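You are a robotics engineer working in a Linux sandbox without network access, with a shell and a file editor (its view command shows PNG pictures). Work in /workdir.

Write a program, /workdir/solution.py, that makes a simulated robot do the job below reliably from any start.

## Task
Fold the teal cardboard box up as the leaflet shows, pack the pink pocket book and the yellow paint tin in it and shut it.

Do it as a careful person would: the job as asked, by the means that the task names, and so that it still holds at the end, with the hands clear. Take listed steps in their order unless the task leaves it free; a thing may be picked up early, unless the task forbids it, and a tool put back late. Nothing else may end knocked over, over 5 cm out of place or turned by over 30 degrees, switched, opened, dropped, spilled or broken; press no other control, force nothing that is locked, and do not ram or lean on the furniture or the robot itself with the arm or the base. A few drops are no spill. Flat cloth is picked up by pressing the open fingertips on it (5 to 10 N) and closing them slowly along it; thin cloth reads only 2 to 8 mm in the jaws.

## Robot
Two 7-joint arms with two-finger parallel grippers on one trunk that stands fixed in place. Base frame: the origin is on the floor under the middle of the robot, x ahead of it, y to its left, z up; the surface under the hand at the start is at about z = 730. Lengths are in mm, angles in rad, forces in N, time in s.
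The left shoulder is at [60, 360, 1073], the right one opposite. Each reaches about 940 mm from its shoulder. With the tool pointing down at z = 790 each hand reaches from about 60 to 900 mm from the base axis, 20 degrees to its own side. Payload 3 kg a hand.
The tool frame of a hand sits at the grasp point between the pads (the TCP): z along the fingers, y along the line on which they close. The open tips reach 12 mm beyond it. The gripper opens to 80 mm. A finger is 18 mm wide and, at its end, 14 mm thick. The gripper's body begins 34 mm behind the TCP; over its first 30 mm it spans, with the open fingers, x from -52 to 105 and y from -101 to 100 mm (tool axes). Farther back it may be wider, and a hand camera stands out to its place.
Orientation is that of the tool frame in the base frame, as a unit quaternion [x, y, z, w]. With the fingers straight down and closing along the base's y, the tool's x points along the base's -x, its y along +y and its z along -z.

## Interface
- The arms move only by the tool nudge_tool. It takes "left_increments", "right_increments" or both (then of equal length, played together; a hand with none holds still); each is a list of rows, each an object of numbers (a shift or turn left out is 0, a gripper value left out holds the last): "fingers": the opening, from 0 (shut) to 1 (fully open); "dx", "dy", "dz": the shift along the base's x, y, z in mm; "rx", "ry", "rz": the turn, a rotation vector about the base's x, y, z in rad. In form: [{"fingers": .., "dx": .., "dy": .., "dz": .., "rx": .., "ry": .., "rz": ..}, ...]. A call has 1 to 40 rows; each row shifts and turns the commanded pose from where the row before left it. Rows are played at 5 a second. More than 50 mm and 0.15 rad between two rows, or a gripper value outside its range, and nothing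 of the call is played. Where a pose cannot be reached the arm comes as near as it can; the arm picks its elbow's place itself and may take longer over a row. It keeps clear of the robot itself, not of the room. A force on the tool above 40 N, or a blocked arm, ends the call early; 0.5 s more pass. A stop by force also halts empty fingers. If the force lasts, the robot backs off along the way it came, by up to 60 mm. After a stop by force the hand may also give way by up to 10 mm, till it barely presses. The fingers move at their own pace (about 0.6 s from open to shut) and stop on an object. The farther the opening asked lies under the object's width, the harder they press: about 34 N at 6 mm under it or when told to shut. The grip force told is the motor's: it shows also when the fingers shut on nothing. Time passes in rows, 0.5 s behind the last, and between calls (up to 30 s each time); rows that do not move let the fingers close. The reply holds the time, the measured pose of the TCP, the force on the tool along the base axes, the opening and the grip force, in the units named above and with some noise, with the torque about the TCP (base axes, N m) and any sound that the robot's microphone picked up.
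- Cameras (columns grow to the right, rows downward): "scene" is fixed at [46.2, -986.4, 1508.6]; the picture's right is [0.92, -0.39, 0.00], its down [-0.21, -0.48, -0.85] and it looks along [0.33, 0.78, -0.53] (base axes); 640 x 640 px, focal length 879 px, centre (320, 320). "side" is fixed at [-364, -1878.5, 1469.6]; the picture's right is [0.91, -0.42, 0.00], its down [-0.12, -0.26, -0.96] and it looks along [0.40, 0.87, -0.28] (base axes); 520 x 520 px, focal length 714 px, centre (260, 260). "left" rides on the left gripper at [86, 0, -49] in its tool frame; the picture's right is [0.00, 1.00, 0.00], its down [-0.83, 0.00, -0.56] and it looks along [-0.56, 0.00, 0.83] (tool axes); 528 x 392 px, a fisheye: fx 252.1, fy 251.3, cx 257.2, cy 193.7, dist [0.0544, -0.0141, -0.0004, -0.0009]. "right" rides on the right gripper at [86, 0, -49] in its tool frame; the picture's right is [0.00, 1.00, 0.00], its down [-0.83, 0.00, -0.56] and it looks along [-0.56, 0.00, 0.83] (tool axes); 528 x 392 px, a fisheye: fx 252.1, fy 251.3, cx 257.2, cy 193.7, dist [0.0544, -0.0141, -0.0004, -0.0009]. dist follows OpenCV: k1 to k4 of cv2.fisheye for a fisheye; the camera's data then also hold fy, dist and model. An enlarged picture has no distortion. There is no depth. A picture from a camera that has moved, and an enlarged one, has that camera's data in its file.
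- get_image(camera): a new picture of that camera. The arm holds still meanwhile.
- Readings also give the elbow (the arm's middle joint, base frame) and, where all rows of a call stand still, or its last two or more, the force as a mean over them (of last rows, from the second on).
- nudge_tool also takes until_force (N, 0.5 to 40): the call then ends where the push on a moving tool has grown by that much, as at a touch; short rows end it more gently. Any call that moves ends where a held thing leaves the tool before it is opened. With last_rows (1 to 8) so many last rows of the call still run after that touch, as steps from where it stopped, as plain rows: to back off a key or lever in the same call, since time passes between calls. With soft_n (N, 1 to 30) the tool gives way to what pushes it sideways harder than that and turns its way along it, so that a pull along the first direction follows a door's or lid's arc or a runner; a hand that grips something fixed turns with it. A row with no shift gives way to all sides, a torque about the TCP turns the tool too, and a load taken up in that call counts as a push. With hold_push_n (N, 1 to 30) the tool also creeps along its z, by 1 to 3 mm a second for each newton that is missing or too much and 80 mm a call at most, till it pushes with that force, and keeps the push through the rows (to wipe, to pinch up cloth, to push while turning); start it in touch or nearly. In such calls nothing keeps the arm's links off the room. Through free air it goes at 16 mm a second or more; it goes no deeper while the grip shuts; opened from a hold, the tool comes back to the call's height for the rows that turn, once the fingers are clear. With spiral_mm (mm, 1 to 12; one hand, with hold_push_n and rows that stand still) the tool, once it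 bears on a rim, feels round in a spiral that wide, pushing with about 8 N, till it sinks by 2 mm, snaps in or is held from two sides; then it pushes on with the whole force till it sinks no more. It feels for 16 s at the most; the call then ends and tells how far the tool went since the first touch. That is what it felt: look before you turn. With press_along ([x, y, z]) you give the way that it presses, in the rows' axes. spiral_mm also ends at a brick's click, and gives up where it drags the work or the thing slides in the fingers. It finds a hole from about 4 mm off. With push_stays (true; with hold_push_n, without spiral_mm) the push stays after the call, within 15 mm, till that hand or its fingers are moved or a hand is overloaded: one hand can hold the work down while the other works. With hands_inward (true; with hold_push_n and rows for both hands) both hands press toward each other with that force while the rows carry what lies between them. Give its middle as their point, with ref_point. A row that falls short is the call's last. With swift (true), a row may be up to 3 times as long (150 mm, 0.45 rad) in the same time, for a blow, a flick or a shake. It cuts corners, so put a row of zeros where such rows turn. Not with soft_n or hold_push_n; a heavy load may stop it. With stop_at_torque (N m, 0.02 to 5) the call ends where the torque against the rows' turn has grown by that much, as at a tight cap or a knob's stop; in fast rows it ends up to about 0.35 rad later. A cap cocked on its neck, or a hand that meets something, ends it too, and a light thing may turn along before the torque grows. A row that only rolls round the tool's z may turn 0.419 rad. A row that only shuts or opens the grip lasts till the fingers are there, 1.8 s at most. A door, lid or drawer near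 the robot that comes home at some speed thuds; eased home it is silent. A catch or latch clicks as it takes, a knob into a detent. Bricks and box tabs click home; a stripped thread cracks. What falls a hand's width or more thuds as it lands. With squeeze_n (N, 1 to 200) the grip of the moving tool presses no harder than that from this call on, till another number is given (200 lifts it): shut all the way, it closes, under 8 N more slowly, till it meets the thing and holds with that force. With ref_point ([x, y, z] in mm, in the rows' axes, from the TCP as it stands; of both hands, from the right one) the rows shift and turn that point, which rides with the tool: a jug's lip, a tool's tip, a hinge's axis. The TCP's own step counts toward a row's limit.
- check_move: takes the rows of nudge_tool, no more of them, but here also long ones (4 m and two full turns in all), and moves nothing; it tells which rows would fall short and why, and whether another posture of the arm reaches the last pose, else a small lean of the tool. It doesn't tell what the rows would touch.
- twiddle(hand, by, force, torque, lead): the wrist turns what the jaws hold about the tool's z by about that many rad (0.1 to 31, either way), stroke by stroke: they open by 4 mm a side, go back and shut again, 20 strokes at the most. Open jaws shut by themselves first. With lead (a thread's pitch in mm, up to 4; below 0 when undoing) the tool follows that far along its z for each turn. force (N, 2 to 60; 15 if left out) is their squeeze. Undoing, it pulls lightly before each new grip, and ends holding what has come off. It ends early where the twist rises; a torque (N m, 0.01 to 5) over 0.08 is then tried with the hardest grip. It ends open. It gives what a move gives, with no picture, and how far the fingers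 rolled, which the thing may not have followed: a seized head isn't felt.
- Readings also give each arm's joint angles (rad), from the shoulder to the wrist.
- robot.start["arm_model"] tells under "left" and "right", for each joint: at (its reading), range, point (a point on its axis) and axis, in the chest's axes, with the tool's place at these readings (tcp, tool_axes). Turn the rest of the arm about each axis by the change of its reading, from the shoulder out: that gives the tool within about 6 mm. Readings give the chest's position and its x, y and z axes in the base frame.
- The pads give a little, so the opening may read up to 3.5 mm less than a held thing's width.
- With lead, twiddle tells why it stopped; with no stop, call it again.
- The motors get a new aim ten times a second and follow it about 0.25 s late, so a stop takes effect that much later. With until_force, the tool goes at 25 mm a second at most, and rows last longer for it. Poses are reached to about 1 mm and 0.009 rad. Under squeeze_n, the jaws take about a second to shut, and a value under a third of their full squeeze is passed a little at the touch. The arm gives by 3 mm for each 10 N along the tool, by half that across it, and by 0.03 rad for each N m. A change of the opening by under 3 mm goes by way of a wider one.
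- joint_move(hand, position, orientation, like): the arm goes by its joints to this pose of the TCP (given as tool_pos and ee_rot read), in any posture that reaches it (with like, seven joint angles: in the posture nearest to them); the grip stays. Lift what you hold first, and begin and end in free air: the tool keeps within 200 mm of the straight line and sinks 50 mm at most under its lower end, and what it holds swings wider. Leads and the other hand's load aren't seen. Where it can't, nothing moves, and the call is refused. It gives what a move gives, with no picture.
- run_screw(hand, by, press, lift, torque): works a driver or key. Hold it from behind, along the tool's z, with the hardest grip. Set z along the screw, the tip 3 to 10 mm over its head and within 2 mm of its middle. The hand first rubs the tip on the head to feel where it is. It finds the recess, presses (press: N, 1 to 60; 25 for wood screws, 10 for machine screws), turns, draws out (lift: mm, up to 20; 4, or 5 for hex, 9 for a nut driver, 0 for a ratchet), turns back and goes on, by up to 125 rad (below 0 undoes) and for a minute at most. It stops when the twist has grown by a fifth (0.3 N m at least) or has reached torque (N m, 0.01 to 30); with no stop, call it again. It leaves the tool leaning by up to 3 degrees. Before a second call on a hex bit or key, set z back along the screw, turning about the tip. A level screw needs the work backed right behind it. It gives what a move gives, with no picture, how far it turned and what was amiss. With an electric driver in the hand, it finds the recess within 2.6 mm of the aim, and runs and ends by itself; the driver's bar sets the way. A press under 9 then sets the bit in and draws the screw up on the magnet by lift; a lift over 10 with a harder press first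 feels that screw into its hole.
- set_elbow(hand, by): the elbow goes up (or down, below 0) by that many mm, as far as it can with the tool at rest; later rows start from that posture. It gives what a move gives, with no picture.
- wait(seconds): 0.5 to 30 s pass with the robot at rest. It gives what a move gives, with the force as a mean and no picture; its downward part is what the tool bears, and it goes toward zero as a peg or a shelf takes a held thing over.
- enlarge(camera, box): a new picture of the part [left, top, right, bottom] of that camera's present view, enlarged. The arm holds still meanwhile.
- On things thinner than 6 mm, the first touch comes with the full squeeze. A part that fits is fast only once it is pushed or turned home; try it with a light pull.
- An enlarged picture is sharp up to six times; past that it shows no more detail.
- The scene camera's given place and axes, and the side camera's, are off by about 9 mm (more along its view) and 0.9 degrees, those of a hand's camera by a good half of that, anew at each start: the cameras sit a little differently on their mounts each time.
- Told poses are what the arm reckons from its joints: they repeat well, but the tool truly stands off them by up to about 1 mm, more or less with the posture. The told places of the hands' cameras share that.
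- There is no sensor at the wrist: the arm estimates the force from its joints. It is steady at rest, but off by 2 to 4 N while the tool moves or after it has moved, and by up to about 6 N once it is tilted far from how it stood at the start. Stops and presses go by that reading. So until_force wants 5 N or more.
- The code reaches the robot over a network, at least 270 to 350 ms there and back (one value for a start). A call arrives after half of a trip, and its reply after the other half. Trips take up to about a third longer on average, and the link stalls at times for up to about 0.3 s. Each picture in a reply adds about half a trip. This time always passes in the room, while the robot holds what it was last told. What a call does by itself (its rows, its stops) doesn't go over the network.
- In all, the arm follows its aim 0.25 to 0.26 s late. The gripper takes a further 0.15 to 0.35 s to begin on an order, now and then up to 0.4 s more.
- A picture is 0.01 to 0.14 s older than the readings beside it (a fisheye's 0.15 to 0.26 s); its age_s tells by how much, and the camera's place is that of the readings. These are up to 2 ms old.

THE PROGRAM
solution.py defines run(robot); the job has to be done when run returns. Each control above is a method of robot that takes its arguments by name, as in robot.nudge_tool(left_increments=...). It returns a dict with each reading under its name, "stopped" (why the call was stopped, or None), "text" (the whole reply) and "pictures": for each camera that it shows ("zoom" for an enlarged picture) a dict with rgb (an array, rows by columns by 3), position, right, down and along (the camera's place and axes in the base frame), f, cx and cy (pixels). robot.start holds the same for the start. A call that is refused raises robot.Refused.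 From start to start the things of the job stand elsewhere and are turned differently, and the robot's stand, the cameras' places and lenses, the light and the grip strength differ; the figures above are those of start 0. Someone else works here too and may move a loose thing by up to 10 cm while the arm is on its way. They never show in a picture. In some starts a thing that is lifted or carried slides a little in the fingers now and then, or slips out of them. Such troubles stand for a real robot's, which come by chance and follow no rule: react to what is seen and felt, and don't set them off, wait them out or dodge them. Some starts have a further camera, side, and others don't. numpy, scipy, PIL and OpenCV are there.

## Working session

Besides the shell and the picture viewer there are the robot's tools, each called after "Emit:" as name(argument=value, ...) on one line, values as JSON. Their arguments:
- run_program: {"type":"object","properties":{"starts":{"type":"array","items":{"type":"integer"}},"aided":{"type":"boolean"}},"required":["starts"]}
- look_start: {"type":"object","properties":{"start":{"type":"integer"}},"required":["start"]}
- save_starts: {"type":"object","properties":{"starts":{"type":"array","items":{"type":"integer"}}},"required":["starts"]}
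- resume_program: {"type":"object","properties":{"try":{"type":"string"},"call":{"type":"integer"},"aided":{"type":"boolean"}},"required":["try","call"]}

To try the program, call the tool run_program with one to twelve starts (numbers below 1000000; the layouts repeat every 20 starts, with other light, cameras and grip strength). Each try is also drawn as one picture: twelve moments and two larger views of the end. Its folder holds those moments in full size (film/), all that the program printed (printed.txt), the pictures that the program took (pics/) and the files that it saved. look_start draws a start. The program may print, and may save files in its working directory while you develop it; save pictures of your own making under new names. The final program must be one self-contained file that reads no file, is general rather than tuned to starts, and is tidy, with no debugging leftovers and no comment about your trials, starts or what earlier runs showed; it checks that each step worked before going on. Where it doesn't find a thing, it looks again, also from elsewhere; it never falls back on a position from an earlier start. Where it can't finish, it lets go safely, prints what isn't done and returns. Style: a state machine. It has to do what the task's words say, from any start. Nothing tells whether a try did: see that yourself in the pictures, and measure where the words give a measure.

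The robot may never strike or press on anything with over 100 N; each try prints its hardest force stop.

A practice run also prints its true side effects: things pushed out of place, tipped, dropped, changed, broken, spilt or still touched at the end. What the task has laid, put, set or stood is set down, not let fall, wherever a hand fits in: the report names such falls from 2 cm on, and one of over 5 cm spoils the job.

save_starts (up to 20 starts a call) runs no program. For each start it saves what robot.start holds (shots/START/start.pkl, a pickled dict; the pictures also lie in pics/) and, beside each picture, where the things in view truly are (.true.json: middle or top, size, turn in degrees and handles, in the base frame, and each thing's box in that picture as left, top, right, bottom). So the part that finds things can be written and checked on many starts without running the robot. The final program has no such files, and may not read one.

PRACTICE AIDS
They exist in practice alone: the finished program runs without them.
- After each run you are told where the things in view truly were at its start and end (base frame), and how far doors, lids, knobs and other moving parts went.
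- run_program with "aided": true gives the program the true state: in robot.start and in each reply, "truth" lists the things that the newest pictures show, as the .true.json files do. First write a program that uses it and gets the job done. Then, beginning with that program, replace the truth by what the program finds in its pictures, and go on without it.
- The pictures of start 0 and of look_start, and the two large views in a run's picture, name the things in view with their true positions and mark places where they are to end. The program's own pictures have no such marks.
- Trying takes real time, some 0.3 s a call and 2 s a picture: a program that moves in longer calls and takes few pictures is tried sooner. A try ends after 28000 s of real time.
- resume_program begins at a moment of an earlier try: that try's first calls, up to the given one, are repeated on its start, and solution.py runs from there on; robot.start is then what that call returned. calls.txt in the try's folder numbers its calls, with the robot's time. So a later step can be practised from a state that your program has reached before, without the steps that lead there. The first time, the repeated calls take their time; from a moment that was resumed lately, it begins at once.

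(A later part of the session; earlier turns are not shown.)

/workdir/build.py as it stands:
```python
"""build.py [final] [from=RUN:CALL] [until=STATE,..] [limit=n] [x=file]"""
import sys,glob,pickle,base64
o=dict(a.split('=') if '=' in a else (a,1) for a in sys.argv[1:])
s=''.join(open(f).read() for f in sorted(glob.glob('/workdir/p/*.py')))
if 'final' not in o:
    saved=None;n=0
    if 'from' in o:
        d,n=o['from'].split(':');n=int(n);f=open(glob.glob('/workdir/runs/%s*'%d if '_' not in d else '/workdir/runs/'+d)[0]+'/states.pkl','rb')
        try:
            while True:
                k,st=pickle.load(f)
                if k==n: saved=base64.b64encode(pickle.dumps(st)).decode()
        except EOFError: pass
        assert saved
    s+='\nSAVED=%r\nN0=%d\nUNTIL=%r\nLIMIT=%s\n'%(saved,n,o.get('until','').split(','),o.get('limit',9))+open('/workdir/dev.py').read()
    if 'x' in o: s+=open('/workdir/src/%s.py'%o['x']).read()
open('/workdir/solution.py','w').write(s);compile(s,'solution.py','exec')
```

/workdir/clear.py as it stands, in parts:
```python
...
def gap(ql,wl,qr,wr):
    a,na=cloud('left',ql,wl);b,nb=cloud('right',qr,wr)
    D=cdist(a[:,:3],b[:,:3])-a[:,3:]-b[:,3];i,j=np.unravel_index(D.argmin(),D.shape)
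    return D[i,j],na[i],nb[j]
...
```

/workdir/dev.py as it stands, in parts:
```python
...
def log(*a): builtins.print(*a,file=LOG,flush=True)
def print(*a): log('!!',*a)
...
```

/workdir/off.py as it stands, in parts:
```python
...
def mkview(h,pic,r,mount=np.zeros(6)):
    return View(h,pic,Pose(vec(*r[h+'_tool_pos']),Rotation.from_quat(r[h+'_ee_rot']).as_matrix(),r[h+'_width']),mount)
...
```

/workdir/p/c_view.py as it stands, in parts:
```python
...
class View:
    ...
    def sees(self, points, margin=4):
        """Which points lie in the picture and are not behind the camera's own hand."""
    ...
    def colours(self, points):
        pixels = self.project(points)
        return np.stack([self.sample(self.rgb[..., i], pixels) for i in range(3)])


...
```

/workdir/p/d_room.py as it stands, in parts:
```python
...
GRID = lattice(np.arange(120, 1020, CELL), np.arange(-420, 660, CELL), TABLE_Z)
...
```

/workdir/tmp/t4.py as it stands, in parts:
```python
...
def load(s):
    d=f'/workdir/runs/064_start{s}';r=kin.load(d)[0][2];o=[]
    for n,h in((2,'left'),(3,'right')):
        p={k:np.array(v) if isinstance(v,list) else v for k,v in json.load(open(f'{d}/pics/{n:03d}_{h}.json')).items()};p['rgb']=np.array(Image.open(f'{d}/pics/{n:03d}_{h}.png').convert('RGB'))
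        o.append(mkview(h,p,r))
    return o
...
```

```bash
cd /workdir && python3 build.py limit=2 && cat > s.sh <<'E'
#!/bin/bash
# s.sh RUNGLOB : summary of the logs
cd /workdir; for d in runs/$1*; do echo "#### $d $(tail -1 $d/calls.txt)"; grep -E '^==|^!!|##|^   (seen|table|spot)|^halted|Error|^  File' $d/log.txt | grep -v '^==.*INSPECT' | python3 -c "
import sys,re
last={}
for l in sys.stdin:
    l=l.rstrip()
    if l.startswith('   seen'):
        o=[]
        for k,v,e in re.findall(r'(\w+)=(-?[\d.]+)(\([^)]*\))?',l):
            if e or abs(float(v)-last.get(k,0))>2: o.append('%s=%.0f%s'%(k,float(v),e));last[k]=float(v)
        print(' ->',*o,end='')
    elif l.startswith('=='): print('\n'+re.sub(r' t=\d+|, ',' ',l[3:]),end='')
    elif '##' in l: print('\n   ',l.split()[0],l[l.index('##'):][:150],end='')
    else: print('\n'+l[:200],end='')
print()"; done
E
chmod +x s.sh; cat > c.sh <<'E'
#!/bin/bash
# c.sh RUN from to : the log between two calls
cd /workdir; awk -v a=$2 -v b=$3 '/^  [0-9]/{n=$1} n>=a && n<=b' runs/$1/log.txt | cut -c1-${W:-230}
E
chmod +x c.sh
```

```text
(no output)
```

Emit:
run_program(starts=[16,12,0,13], aided=true)

```text
start 16: the program ran to its end; ended at 172 s after 84 calls; force stops 6, the hardest at 43 N; side effects: none; picture: runs/066_start16/film.png
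truly, at the start (base frame, mm): teal cardboard box middle [464.0, -48.0, 731.0], turned 3.0 degrees; pink pocket book middle [451.0, 388.0, 740.0], turned 88.0 degrees; teal cardboard box inside top [464.0, -47.0, 733.0], turned 3.0 degrees; yellow paint tin middle [569.0, 335.0, 739.0], turned -33.0 degrees; teal cardboard box right front ear middle [574.0, -145.0, 731.0], turned to -0.0 degrees (shut 90.0, open 0.0); teal cardboard box front wall middle [469.0, -149.0, 731.0], turned to -0.0 degrees (shut 90.0, open 0.0); teal cardboard box wall top middle [470.0, -176.0, 731.0], turned to -0.0 degrees (shut 90.0, open 0.0); teal cardboard box inner wall middle [472.0, -203.0, 731.0], turned to 0.0 degrees (shut 90.0, open 0.0); teal cardboard box right side middle [569.0, -43.0, 731.0], turned to -0.0 degrees (shut 90.0, open 0.0); teal cardboard box left front ear middle [364.0, -156.0, 731.0], turned to -0.0 degrees (shut 90.0, open 0.0); teal cardboard box left side middle [358.0, -54.0, 731.0], turned to -0.0 degrees (shut 90.0, open 0.0); teal cardboard box right back ear middle [564.0, 57.0, 731.0], turned to 0.0 degrees (shut 90.0, open 0.0); teal cardboard box back wall middle [459.0, 52.0, 731.0], turned to -0.0 degrees (shut 90.0, open 0.0); teal cardboard box lid flap middle [449.0, 239.0, 731.0], turned to 0.0 degrees (shut 90.0, open 0.0); box leaflet middle [810.0, -33.0, 863.0], turned -80.0 degrees; teal cardboard box lid middle [454.0, 148.0, 731.0], turned to 0.0 degrees (shut 90.0, open 0.0)
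truly, at the end (base frame, mm): teal cardboard box middle [484.0, -152.0, 732.0], turned 1.0 degrees; pink pocket book middle [451.0, 388.0, 740.0], turned 88.0 degrees; teal cardboard box inside top [484.0, -150.0, 733.0], turned 1.0 degrees; yellow paint tin middle [569.0, 335.0, 739.0], turned -33.0 degrees; teal cardboard box left front ear middle [401.0, -256.0, 755.0], turned to -4.0 degrees (shut 90.0, open 0.0); teal cardboard box lid middle [480.0, 44.0, 731.0], turned to 0.0 degrees (shut 90.0, open 0.0); teal cardboard box front wall middle [487.0, -253.0, 732.0], turned to 0.0 degrees (shut 90.0, open 0.0); teal cardboard box right front ear middle [572.0, -253.0, 755.0], turned to -0.9 degrees (shut 90.0, open 0.0); teal cardboard box wall top middle [487.0, -280.0, 732.0], turned to 0.0 degrees (shut 90.0, open 0.0); teal cardboard box inner wall middle [488.0, -307.0, 732.0], turned to 0.0 degrees (shut 90.0, open 0.0); teal cardboard box lid flap middle [478.0, 135.0, 732.0], turned to 0.0 degrees (shut 90.0, open 0.0); teal cardboard box right lid wing middle [575.0, 49.0, 732.0], turned to 0.2 degrees (shut 90.0, open 0.0); teal cardboard box left lid wing middle [384.0, 45.0, 732.0], turned to 0.1 degrees (shut 90.0, open 0.0); teal cardboard box left side middle [401.0, -154.0, 756.0], turned to 85.2 degrees (shut 90.0, open 0.0); teal cardboard box right back ear middle [568.0, -50.0, 755.0], turned to -0.9 degrees (shut 90.0, open 0.0); teal cardboard box right side middle [570.0, -150.0, 755.0], turned to 81.0 degrees (shut 90.0, open 0.0)
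truly, parts that move: teal cardboard box right front ear turns from 90 (shut) to 0 (open) degrees: -0 at the start, -4.2 to -0 on the way, -0.9 at the end; teal cardboard box front wall turns from 90 (shut) to 0 (open) degrees: -0 at the start, -0 to 0.1 on the way, 0 at the end; teal cardboard box wall top turns from 90 (shut) to 0 (open) degrees: -0 at the start, -0 to -0 on the way, 0 at the end; teal cardboard box inner wall turns from 90 (shut) to 0 (open) degrees: 0 at the start, 0 to 0 on the way, 0 at the end; teal cardboard box right side turns from 90 (shut) to 0 (open) degrees: -0 at the start, -0 to 136.5 on the way, 81 at the end; teal cardboard box left front ear turns from 90 (shut) to 0 (open) degrees: -0 at the start, -16.1 to -0 on the way, -4 at the end; teal cardboard box left side turns from 90 (shut) to 0 (open) degrees: -0 at the start, -0 to 143.5 on the way, 85.2 at the end; teal cardboard box right back ear turns from 90 (shut) to 0 (open) degrees: 0 at the start, -4.2 to 0.3 on the way, -0.9 at the end

start 12: the program ran to its end; ended at 63 s after 42 calls; force stops 3, the hardest at 40 N; side effects: none; picture: runs/066_start12/film.png
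truly, at the start (base frame, mm): teal cardboard box middle [368.0, -9.0, 731.0], turned -19.0 degrees; pink pocket book middle [385.0, 350.0, 740.0], turned 110.0 degrees; teal cardboard box inside top [369.0, -8.0, 733.0], turned -19.0 degrees; yellow paint tin middle [609.0, 325.0, 739.0], turned -107.0 degrees; box leaflet middle [667.0, -14.0, 863.0], turned -95.0 degrees; teal cardboard box right side middle [468.0, -44.0, 731.0], turned to -0.0 degrees (shut 90.0, open 0.0); teal cardboard box right back ear middle [501.0, 51.0, 731.0], turned to 0.0 degrees (shut 90.0, open 0.0); teal cardboard box back wall middle [402.0, 86.0, 731.0], turned to -0.0 degrees (shut 90.0, open 0.0); teal cardboard box right front ear middle [434.0, -141.0, 731.0], turned to -0.0 degrees (shut 90.0, open 0.0); teal cardboard box lid flap middle [463.0, 262.0, 731.0], turned to 0.0 degrees (shut 90.0, open 0.0); teal cardboard box right lid wing middle [524.0, 148.0, 731.0], turned to 0.0 degrees (shut 90.0, open 0.0); teal cardboard box front wall middle [335.0, -104.0, 731.0], turned to -0.0 degrees (shut 90.0, open 0.0); teal cardboard box wall top middle [326.0, -130.0, 731.0], turned to -0.0 degrees (shut 90.0, open 0.0); teal cardboard box lid middle [433.0, 176.0, 731.0], turned to 0.0 degrees (shut 90.0, open 0.0); teal cardboard box inner wall middle [318.0, -156.0, 731.0], turned to 0.0 degrees (shut 90.0, open 0.0); teal cardboard box left side middle [269.0, 25.0, 731.0], turned to -0.0 degrees (shut 90.0, open 0.0)
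truly, at the end (base frame, mm): teal cardboard box middle [382.0, -66.0, 732.0], turned -3.0 degrees; pink pocket book middle [385.0, 350.0, 740.0], turned 110.0 degrees; teal cardboard box inside top [383.0, -64.0, 733.0], turned -3.0 degrees; yellow paint tin middle [609.0, 325.0, 739.0], turned -107.0 degrees; teal cardboard box front wall middle [378.0, -167.0, 732.0], turned to 0.1 degrees (shut 90.0, open 0.0); teal cardboard box lid middle [392.0, 130.0, 731.0], turned to 0.0 degrees (shut 90.0, open 0.0); teal cardboard box wall top middle [376.0, -194.0, 732.0], turned to -0.0 degrees (shut 90.0, open 0.0); teal cardboard box inner wall middle [375.0, -221.0, 732.0], turned to -0.0 degrees (shut 90.0, open 0.0); teal cardboard box lid flap middle [396.0, 221.0, 731.0], turned to -0.0 degrees (shut 90.0, open 0.0); teal cardboard box left lid wing middle [297.0, 138.0, 732.0], turned to 0.1 degrees (shut 90.0, open 0.0); teal cardboard box right front ear middle [483.0, -173.0, 732.0], turned to 0.0 degrees (shut 90.0, open 0.0); teal cardboard box right lid wing middle [487.0, 128.0, 732.0], turned to 0.2 degrees (shut 90.0, open 0.0); teal cardboard box back wall middle [387.0, 35.0, 732.0], turned to -0.0 degrees (shut 90.0, open 0.0); teal cardboard box left front ear middle [272.0, -163.0, 732.0], turned to 0.1 degrees (shut 90.0, open 0.0); teal cardboard box left back ear middle [282.0, 39.0, 732.0], turned to 0.2 degrees (shut 90.0, open 0.0); teal cardboard box right side middle [488.0, -71.0, 732.0], turned to 0.2 degrees (shut 90.0, open 0.0)
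truly, parts that move: teal cardboard box right side turns from 90 (shut) to 0 (open) degrees: -0 at the start, -0 to 0.2 on the way, 0.2 at the end; teal cardboard box right back ear turns from 90 (shut) to 0 (open) degrees: 0 at the start, 0 to 0.1 on the way, 0.1 at the end; teal cardboard box back wall turns from 90 (shut) to 0 (open) degrees: -0 at the start, -0 to -0 on the way, -0 at the end; teal cardboard box right front ear turns from 90 (shut) to 0 (open) degrees: -0 at the start, -0 to 0.1 on the way, 0 at the end; teal cardboard box lid flap turns from 90 (shut) to 0 (open) degrees: 0 at the start, 0 to 0 on the way, -0 at the end; teal cardboard box right lid wing turns from 90 (shut) to 0 (open) degrees: 0 at the start, 0 to 0.2 on the way, 0.2 at the end; teal cardboard box front wall turns from 90 (shut) to 0 (open) degrees: -0 at the start, -0 to 0.1 on the way, 0.1 at the end; teal cardboard box wall top turns from 90 (shut) to 0 (open) degrees: -0 at the start, -0 to -0 on the way, -0 at the end

start 0: the program ran to its end; ended at 80 s after 49 calls; force stops 1, the hardest at 47 N; side effects: none; picture: runs/066_start0/film.png
truly, at the start (base frame, mm): teal cardboard box middle [433.0, -8.0, 731.0], turned -170.0 degrees; pink pocket book middle [385.0, 450.0, 740.0], turned -47.0 degrees; teal cardboard box inside top [433.0, -9.0, 733.0], turned -170.0 degrees; yellow paint tin middle [508.0, 322.0, 739.0], turned 170.0 degrees; box leaflet middle [696.0, 101.0, 863.0], turned -89.0 degrees; teal cardboard box left side middle [537.0, 11.0, 731.0], turned to -0.0 degrees (shut 90.0, open 0.0); teal cardboard box left back ear middle [554.0, -88.0, 731.0], turned to 0.0 degrees (shut 90.0, open 0.0); teal cardboard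 box left front ear middle [519.0, 112.0, 731.0], turned to -0.0 degrees (shut 90.0, open 0.0); teal cardboard box front wall middle [416.0, 92.0, 731.0], turned to -0.0 degrees (shut 90.0, open 0.0); teal cardboard box back wall middle [451.0, -107.0, 731.0], turned to -0.0 degrees (shut 90.0, open 0.0); teal cardboard box wall top middle [411.0, 119.0, 731.0], turned to -0.0 degrees (shut 90.0, open 0.0); teal cardboard box left lid wing middle [562.0, -187.0, 731.0], turned to 0.0 degrees (shut 90.0, open 0.0); teal cardboard box inner wall middle [406.0, 145.0, 731.0], turned to 0.0 degrees (shut 90.0, open 0.0); teal cardboard box lid middle [467.0, -201.0, 731.0], turned to 0.0 degrees (shut 90.0, open 0.0); teal cardboard box right side middle [329.0, -26.0, 731.0], turned to 0.0 degrees (shut 90.0, open 0.0); teal cardboard box right back ear middle [347.0, -125.0, 731.0], turned to 0.0 degrees (shut 90.0, open 0.0)
truly, at the end (base frame, mm): teal cardboard box middle [406.0, 26.0, 731.0], turned 178.0 degrees; pink pocket book middle [385.0, 450.0, 740.0], turned -47.0 degrees; teal cardboard box inside top [405.0, 25.0, 733.0], turned 178.0 degrees; yellow paint tin middle [508.0, 322.0, 739.0], turned 170.0 degrees; teal cardboard box front wall middle [408.0, 127.0, 732.0], turned to 0.1 degrees (shut 90.0, open 0.0); teal cardboard box wall top middle [409.0, 155.0, 732.0], turned to 0.0 degrees (shut 90.0, open 0.0); teal cardboard box lid middle [400.0, -170.0, 732.0], turned to -0.2 degrees (shut 90.0, open 0.0); teal cardboard box inner wall middle [410.0, 182.0, 732.0], turned to -0.0 degrees (shut 90.0, open 0.0); teal cardboard box right front ear middle [307.0, 132.0, 744.0], turned to 0.0 degrees (shut 90.0, open 0.0); teal cardboard box lid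 flap middle [397.0, -261.0, 732.0], turned to -0.0 degrees (shut 90.0, open 0.0); teal cardboard box left lid wing middle [495.0, -175.0, 732.0], turned to 0.2 degrees (shut 90.0, open 0.0); teal cardboard box right lid wing middle [305.0, -170.0, 732.0], turned to 0.2 degrees (shut 90.0, open 0.0); teal cardboard box left front ear middle [514.0, 126.0, 732.0], turned to 0.0 degrees (shut 90.0, open 0.0); teal cardboard box back wall middle [403.0, -74.0, 732.0], turned to 0.2 degrees (shut 90.0, open 0.0); teal cardboard box right side middle [304.0, 29.0, 744.0], turned to 32.0 degrees (shut 90.0, open 0.0); teal cardboard box right back ear middle [301.0, -71.0, 744.0], turned to 0.1 degrees (shut 90.0, open 0.0)
truly, parts that move: teal cardboard box left side turns from 90 (shut) to 0 (open) degrees: -0 at the start, -0 to 0.4 on the way, 0.4 at the end; teal cardboard box left back ear turns from 90 (shut) to 0 (open) degrees: 0 at the start, 0 to 0.4 on the way, 0.4 at the end; teal cardboard box left front ear turns from 90 (shut) to 0 (open) degrees: -0 at the start, -0 to -0 on the way, 0 at the end; teal cardboard box front wall turns from 90 (shut) to 0 (open) degrees: -0 at the start, -0 to 0.1 on the way, 0.1 at the end; teal cardboard box back wall turns from 90 (shut) to 0 (open) degrees: -0 at the start, -0 to 0.2 on the way, 0.2 at the end; teal cardboard box wall top turns from 90 (shut) to 0 (open) degrees: -0 at the start, -0 to -0 on the way, 0 at the end; teal cardboard box left lid wing turns from 90 (shut) to 0 (open) degrees: 0 at the start, 0 to 0.2 on the way, 0.2 at the end; teal cardboard box inner wall turns from 90 (shut) to 0 (open) degrees: 0 at the start, 0 to 0 on the way, -0 at the end

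start 13: the program ran to its end; ended at 75 s after 45 calls; force stops 0; side effects: none; picture: runs/066_start13/film.png
truly, at the start (base frame, mm): teal cardboard box middle [618.0, -23.0, 731.0], turned 44.0 degrees; pink pocket book middle [724.0, 362.0, 740.0], turned -19.0 degrees; teal cardboard box inside top [617.0, -22.0, 733.0], turned 44.0 degrees; yellow paint tin middle [605.0, 468.0, 739.0], turned 167.0 degrees; teal cardboard box left side middle [542.0, -97.0, 731.0], turned to 0.0 degrees (shut 90.0, open 0.0); teal cardboard box left front ear middle [614.0, -170.0, 731.0], turned to -0.0 degrees (shut 90.0, open 0.0); teal cardboard box left back ear middle [472.0, -25.0, 731.0], turned to 0.0 degrees (shut 90.0, open 0.0); teal cardboard box front wall middle [688.0, -95.0, 731.0], turned to -0.0 degrees (shut 90.0, open 0.0); teal cardboard box back wall middle [547.0, 49.0, 731.0], turned to -0.0 degrees (shut 90.0, open 0.0); teal cardboard box wall top middle [707.0, -114.0, 731.0], turned to -0.0 degrees (shut 90.0, open 0.0); teal cardboard box lid flap middle [417.0, 182.0, 731.0], turned to 0.0 degrees (shut 90.0, open 0.0); teal cardboard box right lid wing middle [546.0, 186.0, 731.0], turned to 0.0 degrees (shut 90.0, open 0.0); teal cardboard box inner wall middle [726.0, -134.0, 731.0], turned to -0.0 degrees (shut 90.0, open 0.0); teal cardboard box right side middle [693.0, 51.0, 731.0], turned to -0.0 degrees (shut 90.0, open 0.0); teal cardboard box left lid wing middle [410.0, 53.0, 731.0], turned to 0.0 degrees (shut 90.0, open 0.0); teal cardboard box right front ear middle [765.0, -22.0, 731.0], turned to -0.0 degrees (shut 90.0, open 0.0)
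truly, at the end (base frame, mm): teal cardboard box middle [600.0, -71.0, 732.0], turned 8.0 degrees; pink pocket book middle [724.0, 362.0, 740.0], turned -19.0 degrees; teal cardboard box inside top [600.0, -70.0, 733.0], turned 8.0 degrees; yellow paint tin middle [605.0, 468.0, 739.0], turned 167.0 degrees; teal cardboard box lid middle [573.0, 123.0, 731.0], turned to 0.0 degrees (shut 90.0, open 0.0); teal cardboard box front wall middle [614.0, -171.0, 732.0], turned to 0.0 degrees (shut 90.0, open 0.0); teal cardboard box wall top middle [618.0, -198.0, 732.0], turned to -0.0 degrees (shut 90.0, open 0.0); teal cardboard box inner wall middle [621.0, -225.0, 732.0], turned to -0.0 degrees (shut 90.0, open 0.0); teal cardboard box left front ear middle [510.0, -187.0, 732.0], turned to 0.0 degrees (shut 90.0, open 0.0); teal cardboard box lid flap middle [561.0, 213.0, 731.0], turned to -0.0 degrees (shut 90.0, open 0.0); teal cardboard box right lid wing middle [667.0, 139.0, 732.0], turned to 0.1 degrees (shut 90.0, open 0.0); teal cardboard box back wall middle [586.0, 28.0, 732.0], turned to -0.0 degrees (shut 90.0, open 0.0); teal cardboard box left lid wing middle [479.0, 113.0, 732.0], turned to 0.2 degrees (shut 90.0, open 0.0); teal cardboard box left side middle [495.0, -86.0, 732.0], turned to 0.1 degrees (shut 90.0, open 0.0); teal cardboard box right front ear middle [719.0, -159.0, 732.0], turned to 0.0 degrees (shut 90.0, open 0.0); teal cardboard box right back ear middle [691.0, 42.0, 732.0], turned to 0.1 degrees (shut 90.0, open 0.0)
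truly, parts that move: teal cardboard box left side turns from 90 (shut) to 0 (open) degrees: 0 at the start, 0 to 0.1 on the way, 0.1 at the end; teal cardboard box left front ear turns from 90 (shut) to 0 (open) degrees: -0 at the start, -0 to -0 on the way, 0 at the end; teal cardboard box left back ear turns from 90 (shut) to 0 (open) degrees: 0 at the start, 0 to 0.1 on the way, 0.1 at the end; teal cardboard box front wall turns from 90 (shut) to 0 (open) degrees: -0 at the start, -0 to -0 on the way, 0 at the end; teal cardboard box back wall turns from 90 (shut) to 0 (open) degrees: -0 at the start, -0 to -0 on the way, -0 at the end; teal cardboard box wall top turns from 90 (shut) to 0 (open) degrees: -0 at the start, -0 to -0 on the way, -0 at the end; teal cardboard box lid flap turns from 90 (shut) to 0 (open) degrees: 0 at the start, 0 to 0 on the way, -0 at the end; teal cardboard box right lid wing turns from 90 (shut) to 0 (open) degrees: 0 at the start, 0 to 0.1 on the way, 0.1 at the end
```

```bash
cd /workdir && ./s.sh 066
```

```text
#### runs/066_start0 49 80.1 s get_image

0  SURVEY -> x=433 y=-9(-1.9) ya=-170
   table (np.float64(234.0), np.float64(-312.0), np.float64(540.0)) foot 600.0 goal [382.  28. 730.] [(array([384.8, 448.4]), 133, True), (array([507.9, 318.9]), 171, True)] -> y=-9(-1.8)
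12  PLACE -> x=392 y=22(-1.7) ya=-177
21  PLACE -> x=384 y=26(-2.0) ya=-179
30  SIDE [-1]
    39 ## left hand out of reach, approached as far as the arm can: row 13 (row 13: the arm would meet the other arm; short by 4.0 mm and 0.0 rad)
    40 ## stopped in row 3 (right hand): the force on the tool passed its limit at 47 N (the readings are from after the stop); the commanded pose is now the
!! Could not fold a side wall up: stopped in row 3 (right hand): the force on the tool passed its limit at 47 N (the readings are from after the stop); the commanded pose is now the measured one. Look -> sN=32 x=406 y=25(-1.6) ya=-182
44  PLACE
    45 ## left hand out of reach, approached as far as the arm can: row 8 (row 8: the arm would meet the other arm; short by 12.0 mm and 0.0 rad)
    46 ## left hand out of reach, approached as far as the arm can: row 3 (row 3: the arm would meet the other arm; short by 4.0 mm and 0.0 rad)
!! Could not lay the box square: a pose is out of reach. Looking again. -> y=25(-1.5)
49  PLACE
halted
#### runs/066_start12 42 63.0 s get_image

0  SURVEY -> x=369 y=-10(-0.6) ya=-19
   table (np.float64(237.0), np.float64(-312.0), np.float64(540.0)) foot 558.0 goal [385. -67. 730.] [(array([386. , 352.3]), 110, True), (array([608.5, 323.7]), 73, True)] -> y=-10(-0.6)
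12  PLACE
    17 ## stopped in row 7 (right hand): the force on the tool passed its limit at 40 N (the readings are from after the stop); the commanded pose is now the
    18 ## stopped in row 6 (right hand): the force on the tool passed its limit at 40 N (the readings are from after the stop); the commanded pose is now the -> x=380 y=-57 ya=-8
23  PLACE -> x=382 y=-65(-0.6) ya=-4
32  PLACE
    37 ## stopped in row 4 (right hand): the force on the tool passed its limit at 40 N (the readings are from after the stop); the commanded pose is now the -> y=-67(-0.9)
42  PLACE
halted
#### runs/066_start13 45 75.0 s get_image

0  SURVEY -> x=618 y=-22 ya=45
   table (np.float64(426.0), np.float64(-318.0), np.float64(537.0)) foot 801.0 goal [586. -73. 730.] [(array([724.3, 363.8]), 162, True), (array([599.4, 461.9]), 167, True)] ->
12  PLACE
!! Could not see how far the box is folded: it is not where it was. Looking again.
21  SURVEY -> x=616 y=-65 ya=21
   table (np.float64(426.0), np.float64(-318.0), np.float64(537.0)) foot 801.0 goal [586. -73. 730.] [(array([724.6, 365.1]), 162, True), (array([600.2, 462.3]), 166, True)] ->
27  PLACE -> x=608 y=-70 ya=12
36  PLACE -> x=600 ya=8
45  PLACE
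halted
#### runs/066_start16 84 171.2 s get_image

0  SURVEY -> x=464 y=-47(+0.8) ya=3
   table (np.float64(333.0), np.float64(-396.0), np.float64(546.0)) foot 687.0 goal [ 481. -151.  730.] [(array([453.1, 392.8]), 89, True), (array([568.8, 336.2]), 146, True)] -> y=-47(+0.9)
12  PLACE
    17 ## stopped in row 17 (left hand): the force on the tool passed its limit at 40 N (the readings are from after the stop); the commanded pose is now the -> x=485(+0.7) y=-138(+0.8)
22  PLACE
    27 ## stopped in row 3 (left hand): the force on the tool passed its limit at 40 N (the readings are from after the stop); the commanded pose is now the  -> x=482(+0.8) y=-151 ya=0
32  SIDE [-1] -> sN=47 x=484(+0.9) y=-151(+0.8)
46  SIDE [1] -> sF=81 x=484(+1.1) y=-150(+1.1)
61  SIDE [-1] -> sN=86 eNf=0(+4.0) eNb=0(+4.7) y=-151(+0.9)
74  EAR [1 -1]
    75 ## stopped in row 4 (right hand): the force on the tool passed its limit at 40 N (the readings are from after the stop); the commanded pose is now the
    76 ## stopped in row 6 (right hand): the force on the tool passed its limit at 41 N (the readings are from after the stop); the commanded pose is now the
!! Could not fold an ear in: stopped in row 6 (right hand): the force on the tool passed its limit at 41 N (the readings are from after the stop); the commanded pose is now the measured one. Looking a -> eNf=0(+4.0) eNb=0(+4.7) x=485(+0.8) y=-151(+1.0)
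79  EAR [1 -1]
    80 ## stopped in row 4 (right hand): the force on the tool passed its limit at 40 N (the readings are from after the stop); the commanded pose is now the
    81 ## stopped in row 6 (right hand): the force on the tool passed its limit at 43 N (the readings are from after the stop); the commanded pose is now the
!! Could not fold an ear in: stopped in row 6 (right hand): the force on the tool passed its limit at 43 N (the readings are from after the stop); the commanded pose is now the measured one. Looking a -> eNf=0(+4.0) eNb=0(+4.7) x=485(+0.9) y=-151(+0.9)
84  EAR [1 -1]
halted
```

```bash
cd /workdir; W=170 ./c.sh 066_start13 13 19 | grep -v fit; W=170 ./c.sh 066_start12 13 20| grep -v fit;  W=170 ./c.sh 066_start16 13 19| grep -v fit; W=170 ./c.sh 066_start16 33 76 | grep -v 'fit [4-9]'
```

```text
  13 f[-1 -55 104] e[-0.6 -1. 0. ] F[-1 0 0] w7 b[0 110 103] e[-0.3 0.8 -0.1] F[0 -1 -1] w6 |
  16 f[0 -54 16] e[-0.4 -0.2 3.4] F[-4 1 9] w7 b[0 109 16] e[-0. 0.2 3.2] F[-1 3 9] w6 |
  17 f[-95 -53 16] e[0.9 -1.2 3.5] F[2 -1 7] w6 b[19 65 16] e[0.5 1.5 3.3] F[-1 4 9] w5 | x=615 y=-65 ya=21
== 17 t=29 INSPECT 
  18 f[-1 -54 74] e[-0.7 -0.6 -1.5] F[0 0 -1] w7 b[0 109 75] e[0.1 0.3 -0.8] F[1 0 -2] w6 | z=1
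  19 f[0 -111 170] e[-0.2 -1. -0.4] F[-1 0 0] w80 b[0 210 170] e[0. 0.5 -0.4] F[0 -1 -1] w80 |
!! Could not see how far the box is folded: it is not where it was. Looking again.
== 21 t=33 SURVEY 
  13 f[0 -53 103] e[-0.1 0.5 -0.2] F[1 -2 0] w6 b[-1 109 104] e[-0.9 -0.1 0.5] F[0 0 0] w5 |
  16 f[0 -54 17] e[0.1 0.2 3.8] F[-2 -3 11] w6 b[0 109 16] e[-0.1 0.5 3.4] F[-1 0 8] w5 |
  17 f[24 -75 17] e[-27.6 24.1 4. ] F[0 -3 2] w6 b[-1 86 16] e[0.6 31.6 3.5] F[-1 -1 -1] w5 | x=374 y=-32 ya=-14 ## stopped in row 7 (right hand): the force on the tool p
  18 f[41 -89 17] e[-11.2 10.1 4.2] F[0 -1 0] w6 b[0 69 17] e[1.2 14.8 3.8] F[-1 0 0] w5 | x=377 y=-47 ya=-10 z=1 ## stopped in row 6 (right hand): the force on the tool 
  19 f[52 -97 17] e[-0.5 2.4 3.9] F[-4 2 11] w6 b[0 56 16] e[1.3 1.9 3.3] F[3 6 9] w5 | x=380 y=-56 ya=-8 z=0
== 19 t=30 INSPECT 
  20 f[0 -54 75] e[-0.3 0.4 -0.7] F[0 0 0] w6 b[1 109 75] e[1. 0.1 -0.8] F[0 -1 -1] w5 | z=1
  13 f[0 -54 103] e[-0.2 -0.3 -0.4] F[0 1 2] w6 b[0 109 104] e[-0. 0.4 0.2] F[1 3 0] w6 |
  16 f[0 -55 16] e[-0.1 -0.8 3.4] F[-1 -1 12] w6 b[0 109 17] e[0.1 0.3 3.7] F[-1 4 8] w6 |
  17 f[7 -154 17] e[-1.5 3.8 3.6] F[0 0 2] w6 b[16 9 17] e[-0.7 4.6 3.8] F[-1 1 1] w6 | x=483 y=-136 ya=1 ## stopped in row 17 (left hand): the force on the tool passed i
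  18 f[9 -157 16] e[0.6 1.2 3.3] F[-2 1 11] w6 b[19 6 17] e[1.7 1.7 3.7] F[0 5 8] w6 | x=485 y=-138
== 18 t=29 INSPECT 
  19 f[0 -53 76] e[0.4 0.9 -0.4] F[2 0 0] w6 b[0 109 75] e[0.3 0.4 -0.8] F[0 2 0] w6 | z=1
  33 f[-150 -23 76] e[-0.7 -0.2 -0.5] F[1 1 1] w7 b[45 23 84] e[-0.7 0.5 -0.2] F[0 2 -1] w36 |
    fit 3 share 0.86 moved 1.1 (0.1s)
  36 b[46 22 17] e[0.1 -0.2 10.9] F[-6 7 21] w36 | y=-152 z=0
  37 f[-150 -22 15] e[-0.2 -0. 2.3] F[-2 0 8] w7 b[46 22 17] e[0.3 -0.3 10.9] F[-5 7 20] w36 |
  38 f[-143 -23 15] e[-3. -0.7 0.1] F[-8 -2 3] w5 b[48 22 17] e[2.2 -0.8 11.2] F[0 4 20] w36 | x=483
  39 f[-127 -23 49] e[-3.3 -0.9 0. ] F[-10 -1 3] w5 b[50 21 17] e[3.5 -1. 11.1] F[4 3 18] w36 | x=485 y=-153 sN=45
  40 f[-147 -23 32] e[0.6 -0.2 -0.2] F[0 0 1] w7 b[50 21 17] e[3.5 -1. 11.1] F[3 3 19] w36 | sN=20
  41 f[-95 -23 55] e[-2.1 -0.7 -0.5] F[-4 0 1] w7 b[50 21 17] e[3.5 -1. 11.1] F[3 3 18] w36 | sN=92
  42 f[-140 -24 77] e[-0.3 -1.2 -0.3] F[1 0 0] w7 b[49 21 17] e[3.4 -1. 11.1] F[4 2 18] w36 | sN=46
== 42 t=73 INSPECT 
  43 b[45 23 75] e[-0.4 0. -0.6] F[1 2 -1] w36 | x=483 y=-152 z=1
  44 f[0 -111 169] e[0.2 -1. -0.7] F[-1 0 1] w80 b[0 210 170] e[-0.1 0.2 0.3] F[0 2 0] w80 |
   seen sN=46.7 x=483.6(+0.9) y=-151.3(+0.8) ya=0.7 elb 293.0 -341.0
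== 46 t=78 SIDE [1]
  47 f[-47 -23 83] e[-0.7 -0.6 -0.3] F[-2 0 1] w36 b[150 23 77] e[-0.2 0.9 -0.3] F[-1 2 1] w7 |
    fit 3 share 0.75 moved 2.5 (0.1s)
  50 f[-46 -23 16] e[-0. -1.1 10.7] F[-8 -2 33] w36 | z=0
  51 f[-46 -23 16] e[0.1 -1.1 10.7] F[-7 -2 32] w36 b[149 22 16] e[-0.8 -0.4 2.9] F[1 0 3] w7 |
  52 f[-46 -23 16] e[0.2 -1. 10.7] F[-9 -3 32] w36 b[144 23 16] e[4. 0.6 1.8] F[11 0 -1] w5 |
  53 f[-46 -23 16] e[-0.1 -0.8 10.7] F[-8 -3 33] w36 b[128 24 51] e[3.4 1.7 2.4] F[8 2 2] w5 | sF=47
  54 f[-46 -23 16] e[-0. -0.8 10.7] F[-9 -2 33] w36 b[148 23 33] e[-0.5 0.4 0.6] F[3 1 -3] w7 | sF=21
  55 f[-46 -23 16] e[0.1 -0.7 10.7] F[-9 0 32] w36 b[70 24 45] e[6.6 1.2 7.7] F[14 3 9] w6 | sF=135 eFf=-2 eFb=-2
  56 f[-46 -23 16] e[-0. -0.8 10.6] F[-8 0 33] w36 b[69 24 44] e[5.8 1.7 7.1] F[12 4 10] w6 | sF=136 eFf=-4 eFb=-4
  57 f[-46 -23 16] e[0.2 -0.8 10.7] F[-8 0 33] w36 b[127 23 78] e[-0.1 1. 0.1] F[1 1 0] w7 | sF=81 eFf=-1 eFb=-1
== 57 t=116 INSPECT 
  58 f[-46 -24 75] e[-0. -1. -0.6] F[-1 1 0] w36 |
  59 f[0 -111 170] e[-0.1 -0.9 -0.4] F[0 0 0] w80 b[0 210 170] e[0.1 -0. 0.3] F[2 0 -1] w80 |
   seen sN=46.4 sF=80.7 x=483.8(+1.1) y=-150.4(+1.1) ya=1.2 elb 318.0 -341.0
== 61 t=121 SIDE [-1]
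  62 f[-151 -24 76] e[-0.9 -1.2 -0.6] F[0 -1 2] w7 b[85 33 76] e[-0.3 0.4 -0.1] F[2 2 2] w26 |
    fit 3 share 0.79 moved 1.3 (0.1s)
  65 b[83 33 30] e[0.2 0.1 0.6] F[2 1 0] w3 | sF=87 z=1
  66 b[84 32 30] e[0.5 0. 4.4] F[0 4 8] w3 | z=0
  67 f[-66 -24 38] e[-2.8 -1.4 2.1] F[-10 -3 12] w5 b[86 33 30] e[3.1 0.6 4.4] F[4 3 6] w3 | x=487 ya=2 sN=139 eNf=-4 sF=88 eNb=-4
  68 f[-65 -24 38] e[-1.9 -1.4 1.3] F[-8 -2 8] w5 b[86 33 30] e[3.2 0.7 4.4] F[6 1 6] w3 | sN=144 eNf=-16 eNb=-16
  69 f[-127 -24 76] e[-0.7 -1.5 -0.5] F[0 0 0] w7 b[84 32 30] e[1. -0.3 4.5] F[2 2 7] w3 | x=484 sN=85 eNf=-4 eNb=-5
== 69 t=149 INSPECT 
  70 b[83 34 30] e[1. -0.3 4.6] F[2 2 0] w25 | sF=81 z=1
  71 b[82 35 76] e[-0.6 0.5 0.1] F[0 2 -1] w25 |
  72 f[0 -111 170] e[-0.4 -1.2 -0.4] F[0 0 0] w80 b[0 210 171] e[-0.1 -0.1 1.1] F[2 1 -1] w79 |
   seen sN=85.6 eNf=0.0(+4.0) eNb=0.0(+4.7) sF=80.5 x=484.9 y=-151.4(+0.9) ya=1.4 elb 317.0 -342.0
== 74 t=156 EAR [1, -1]
  75 f[72 -111 109] e[-48.9 -5.4 35.1] F[0 -1 -2] w6 b[38 137 130] e[-47.8 104.9 54.2] F[3 1 -3] w26 | ## stopped in row 4 (right hand): the force on the tool passed its 
  76 f[81 -109 104] e[-39.7 -3.4 30.2] F[1 0 0] w6 b[45 122 123] e[-40.2 90. 47.1] F[1 1 -2] w26 | ## stopped in row 6 (right hand): the force on the tool passed its limi
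!! Could not fold an ear in: stopped in row 6 (right hand): the force on the tool passed its limit at 41 N (the readings are from after the stop); the commanded pose is n
== 76 t=162 INSPECT 
```

```bash
cd /workdir && python3 - <<'E'
from clear import *
for d,cs in(('066_start0',(1,4,10,13,19,28,31,37,38,39,40,42,45)),('066_start12',(21,40)),('066_start16',(33,41,55,67,72))):
    for n,k,r in load('runs/'+d):
        if r['n'] in cs and 'left_width' in r:
            print(d[4:],r['n'],np.array(r['left_joint angles']),np.array(r['right_joint angles']),np.round(r['left_elbow'][:2]),np.round(r['right_elbow'][:2]),'%.0f %s %s'%gap(r['left_joint angles'],r['left_width'],r['right_joint angles'],r['right_width']))
E
W=200 ./c.sh 066_start0 39 40
```

```text
start0 1 [ 0.15 -0.65  0.3   2.59  0.27  1.38  0.3 ] [ 0.55 -0.62 -0.04  2.61  0.08  1.33  0.49] [-70. 355.] [ -38. -423.] 179 body body
start0 4 [ 0.1  -0.01  0.47  2.6   0.01  0.55 -1.01] [ 0.56 -0.1  -0.15  2.71 -0.03  0.54 -1.13] [125. 316.] [ 107. -345.] 158 bulge bulge
start0 10 [ 0.14 -0.01  0.43  2.59 -0.01  0.56 -1.  ] [ 0.56 -0.1  -0.16  2.71 -0.03  0.53 -1.14] [128. 316.] [ 109. -344.] 158 bulge bulge
start0 13 [ 0.2   0.28  0.46  2.54 -0.04  0.22 -0.72] [ 0.65  0.22 -0.08  2.54  0.52  0.36 -1.66] [208. 292.] [ 183. -275.] 62 bulge bulge
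start0 19 [-0.23 -0.2   0.88  2.74  0.3   0.55 -1.19] [ 0.72 -0.21 -0.24  2.82 -0.1   0.52 -1.01] [ 62. 295.] [  83. -366.] 154 bulge bulge
start0 28 [-0.32 -0.23  0.99  2.74  0.36  0.56 -1.23] [ 0.82 -0.21 -0.35  2.82 -0.15  0.52 -0.96] [ 56. 286.] [  87. -373.] 154 bulge bulge
start0 31 [ 0.08  0.24  0.96  2.89  0.41 -0.03 -0.94] [ 0.93  0.39 -0.11  2.37  0.66  0.3  -1.39] [175. 283.] [ 185. -210.] 7 wrist bulge
start0 37 [ 0.26  0.35  0.69  2.83  0.33 -0.07 -0.96] [ 0.5   0.59  0.25  2.34  0.22  0.09 -1.1 ] [210. 265.] [ 262. -226.] 4 wrist bulge
start0 38 [ 0.35  0.42  0.65  2.84  0.35 -0.18 -0.95] [ 0.5   0.59  0.26  2.34  0.22  0.09 -1.1 ] [221. 248.] [ 262. -226.] 18 wrist bulge
start0 39 [ 0.24  0.35  0.69  2.81  0.3  -0.06 -0.97] [ 0.5   0.59  0.26  2.34  0.22  0.09 -1.1 ] [211. 269.] [ 262. -226.] -1 wrist bulge
start0 40 [ 0.23  0.34  0.68  2.81  0.3  -0.04 -0.97] [ 0.46  0.59  0.27  2.35  0.11  0.09 -1.01] [210. 271.] [ 266. -232.] 6 wrist bulge
start0 42 [-0.18 -0.18  0.83  2.74  0.27  0.55 -1.16] [ 0.25 -0.2   0.27  2.82  0.11  0.52 -1.15] [ 67. 300.] [  68. -335.] 138 bulge bulge
start0 45 [ 0.3   0.58  0.62  2.12 -0.49  0.46 -0.34] [ 0.3   0.04  0.14  2.82  0.67  0.25 -1.74] [265. 246.] [ 146. -321.] 0 wrist bulge
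start12 21 [ 0.67 -0.14 -0.09  2.75 -0.03  0.52 -0.96] [ 0.25 -0.2   0.29  2.81  0.12  0.51 -1.14] [ 95. 342.] [  70. -333.] 164 bulge bulge
start12 40 [ 0.67 -0.14 -0.09  2.75 -0.02  0.52 -0.98] [ 0.29 -0.19  0.24  2.81  0.09  0.52 -1.12] [ 94. 342.] [  72. -336.] 164 bulge bulge
start16 33 [ 0.51  0.71  0.29  1.82 -0.08  0.49 -0.77] [ 0.27  0.09  0.4   2.87  0.93  0.23 -1.82] [281. 209.] [ 151. -302.] 23 body body
start16 41 [ 0.53  0.87  0.26  1.75 -0.11  0.39 -0.77] [ 0.15  0.25  0.38  2.73  0.69  0.2  -1.74] [301. 193.] [ 207. -307.] -0 fore bulge
start16 55 [ 0.33  0.89  0.46  1.74 -0.53  0.43 -0.51] [ 0.02  0.48  0.41  2.62  0.39  0.   -1.6 ] [325. 233.] [ 272. -323.] 2 body block
start16 67 [ 0.27  0.96  0.5   1.64 -0.4   0.56 -0.65] [ 0.2   0.35  0.28  2.63  0.66  0.21 -1.76] [338. 241.] [ 234. -301.] 16 bulge bulge
start16 72 [-0.06  0.23  0.67  2.32 -0.23  0.65 -0.79] [ 0.1  -0.02  0.13  2.61 -0.    0.55 -1.34] [199. 317.] [ 133. -342.] 162 bulge bulge
  39 f[-118 -22 50] e[-23.6 0. -5.7] F[-3 -1 -1] w5 b[49 23 16] e[3. 0.3 10.7] F[-2 2 24] w36 | sN=62 ## left hand out of reach, approached as far as the arm can: row 13 (row 13: the arm would meet th
  40 f[-112 -22 52] e[-17.6 0.3 -3.2] F[1 -1 1] w5 b[49 23 17] e[2.9 0.4 11.2] F[-1 1 5] w36 | x=406 y=26 ya=178 sN=32 ## stopped in row 3 (right hand): the force on the tool passed its limit at 47 N 
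!! Could not fold a side wall up: stopped in row 3 (right hand): the force on the tool passed its limit at 47 N (the readings are from after the stop); the commanded pose is now the measured one. Look
== 40 t=67 INSPECT 
```

```bash
cd /workdir && cat >> off.py <<'E'
import json,kin
def runviews(run):
    """call number -> view, and the states"""
    d='/workdir/runs/'+run;V={};r={};T={};S=[]
    f=open(d+'/states.pkl','rb')
    try:
        while True: S.append(pickle.load(f))
    except EOFError: pass
    M=S[-1][1][2]['mounts'];r=dict(S[0][1][2]['readings'])
    files=sorted(glob.glob(d+'/pics/*_left.png')+glob.glob(d+'/pics/*_right.png'));tr=kin.load(d)
    k=sum(1 for n,a,x in tr if n=='get_image' and a['camera'] in('left','right'));files=files[len(files)-k:]
    for n,a,x in tr:
        r={**r,**x};T={**T,**{t['name']:t for t in x.get('truth',[])}}
        if n=='get_image' and a['camera'] in('left','right'):
            def mk(f=files.pop(0),h=a['camera'],r=r,T=T):
                p={k:np.array(v) if isinstance(v,list) else v for k,v in json.load(open(f[:-3]+'json')).items()};p['rgb']=np.array(Image.open(f).convert('RGB'))
                v=mkview(h,p,r,M[h]);v.T=T;v.file=f;return v
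            V[x['n']]=mk
    return V,S
E
cat > tmp/t7.py <<'E'
exec(open('/workdir/off.py').read())
rows=[]
for s in(16,12,0,13):
    V,S=runviews('066_start%d'%s);vs=[V[k]() for k in sorted(V)[:4]];row=[]
    for view in vs:
        red, green, blue = (cv2.GaussianBlur(part, (0, 0), 1) + 1 for part in view.colours(GRID))
        tint, seen = np.log(np.stack([green / red, blue / green], -1)), view.sees(GRID)
        wood = seen & np.all(np.abs(tint - (-0.07, -0.35)) < (0.13, 0.17), -1)
        tint -= np.median(tint[wood], 0)
        bare = seen & np.all(np.abs(tint) < (0.05, 0.12), -1)
        im=np.stack([red,green,blue],-1)*seen[...,None];im[bare,2]=255;row.append(im)
    rows.append(np.hstack(row))
Image.fromarray(np.clip(np.vstack(rows),0,255).astype('u1')).save('/workdir/tmp/a.png')
E
python3 tmp/t7.py
```

```text
(no output)
```

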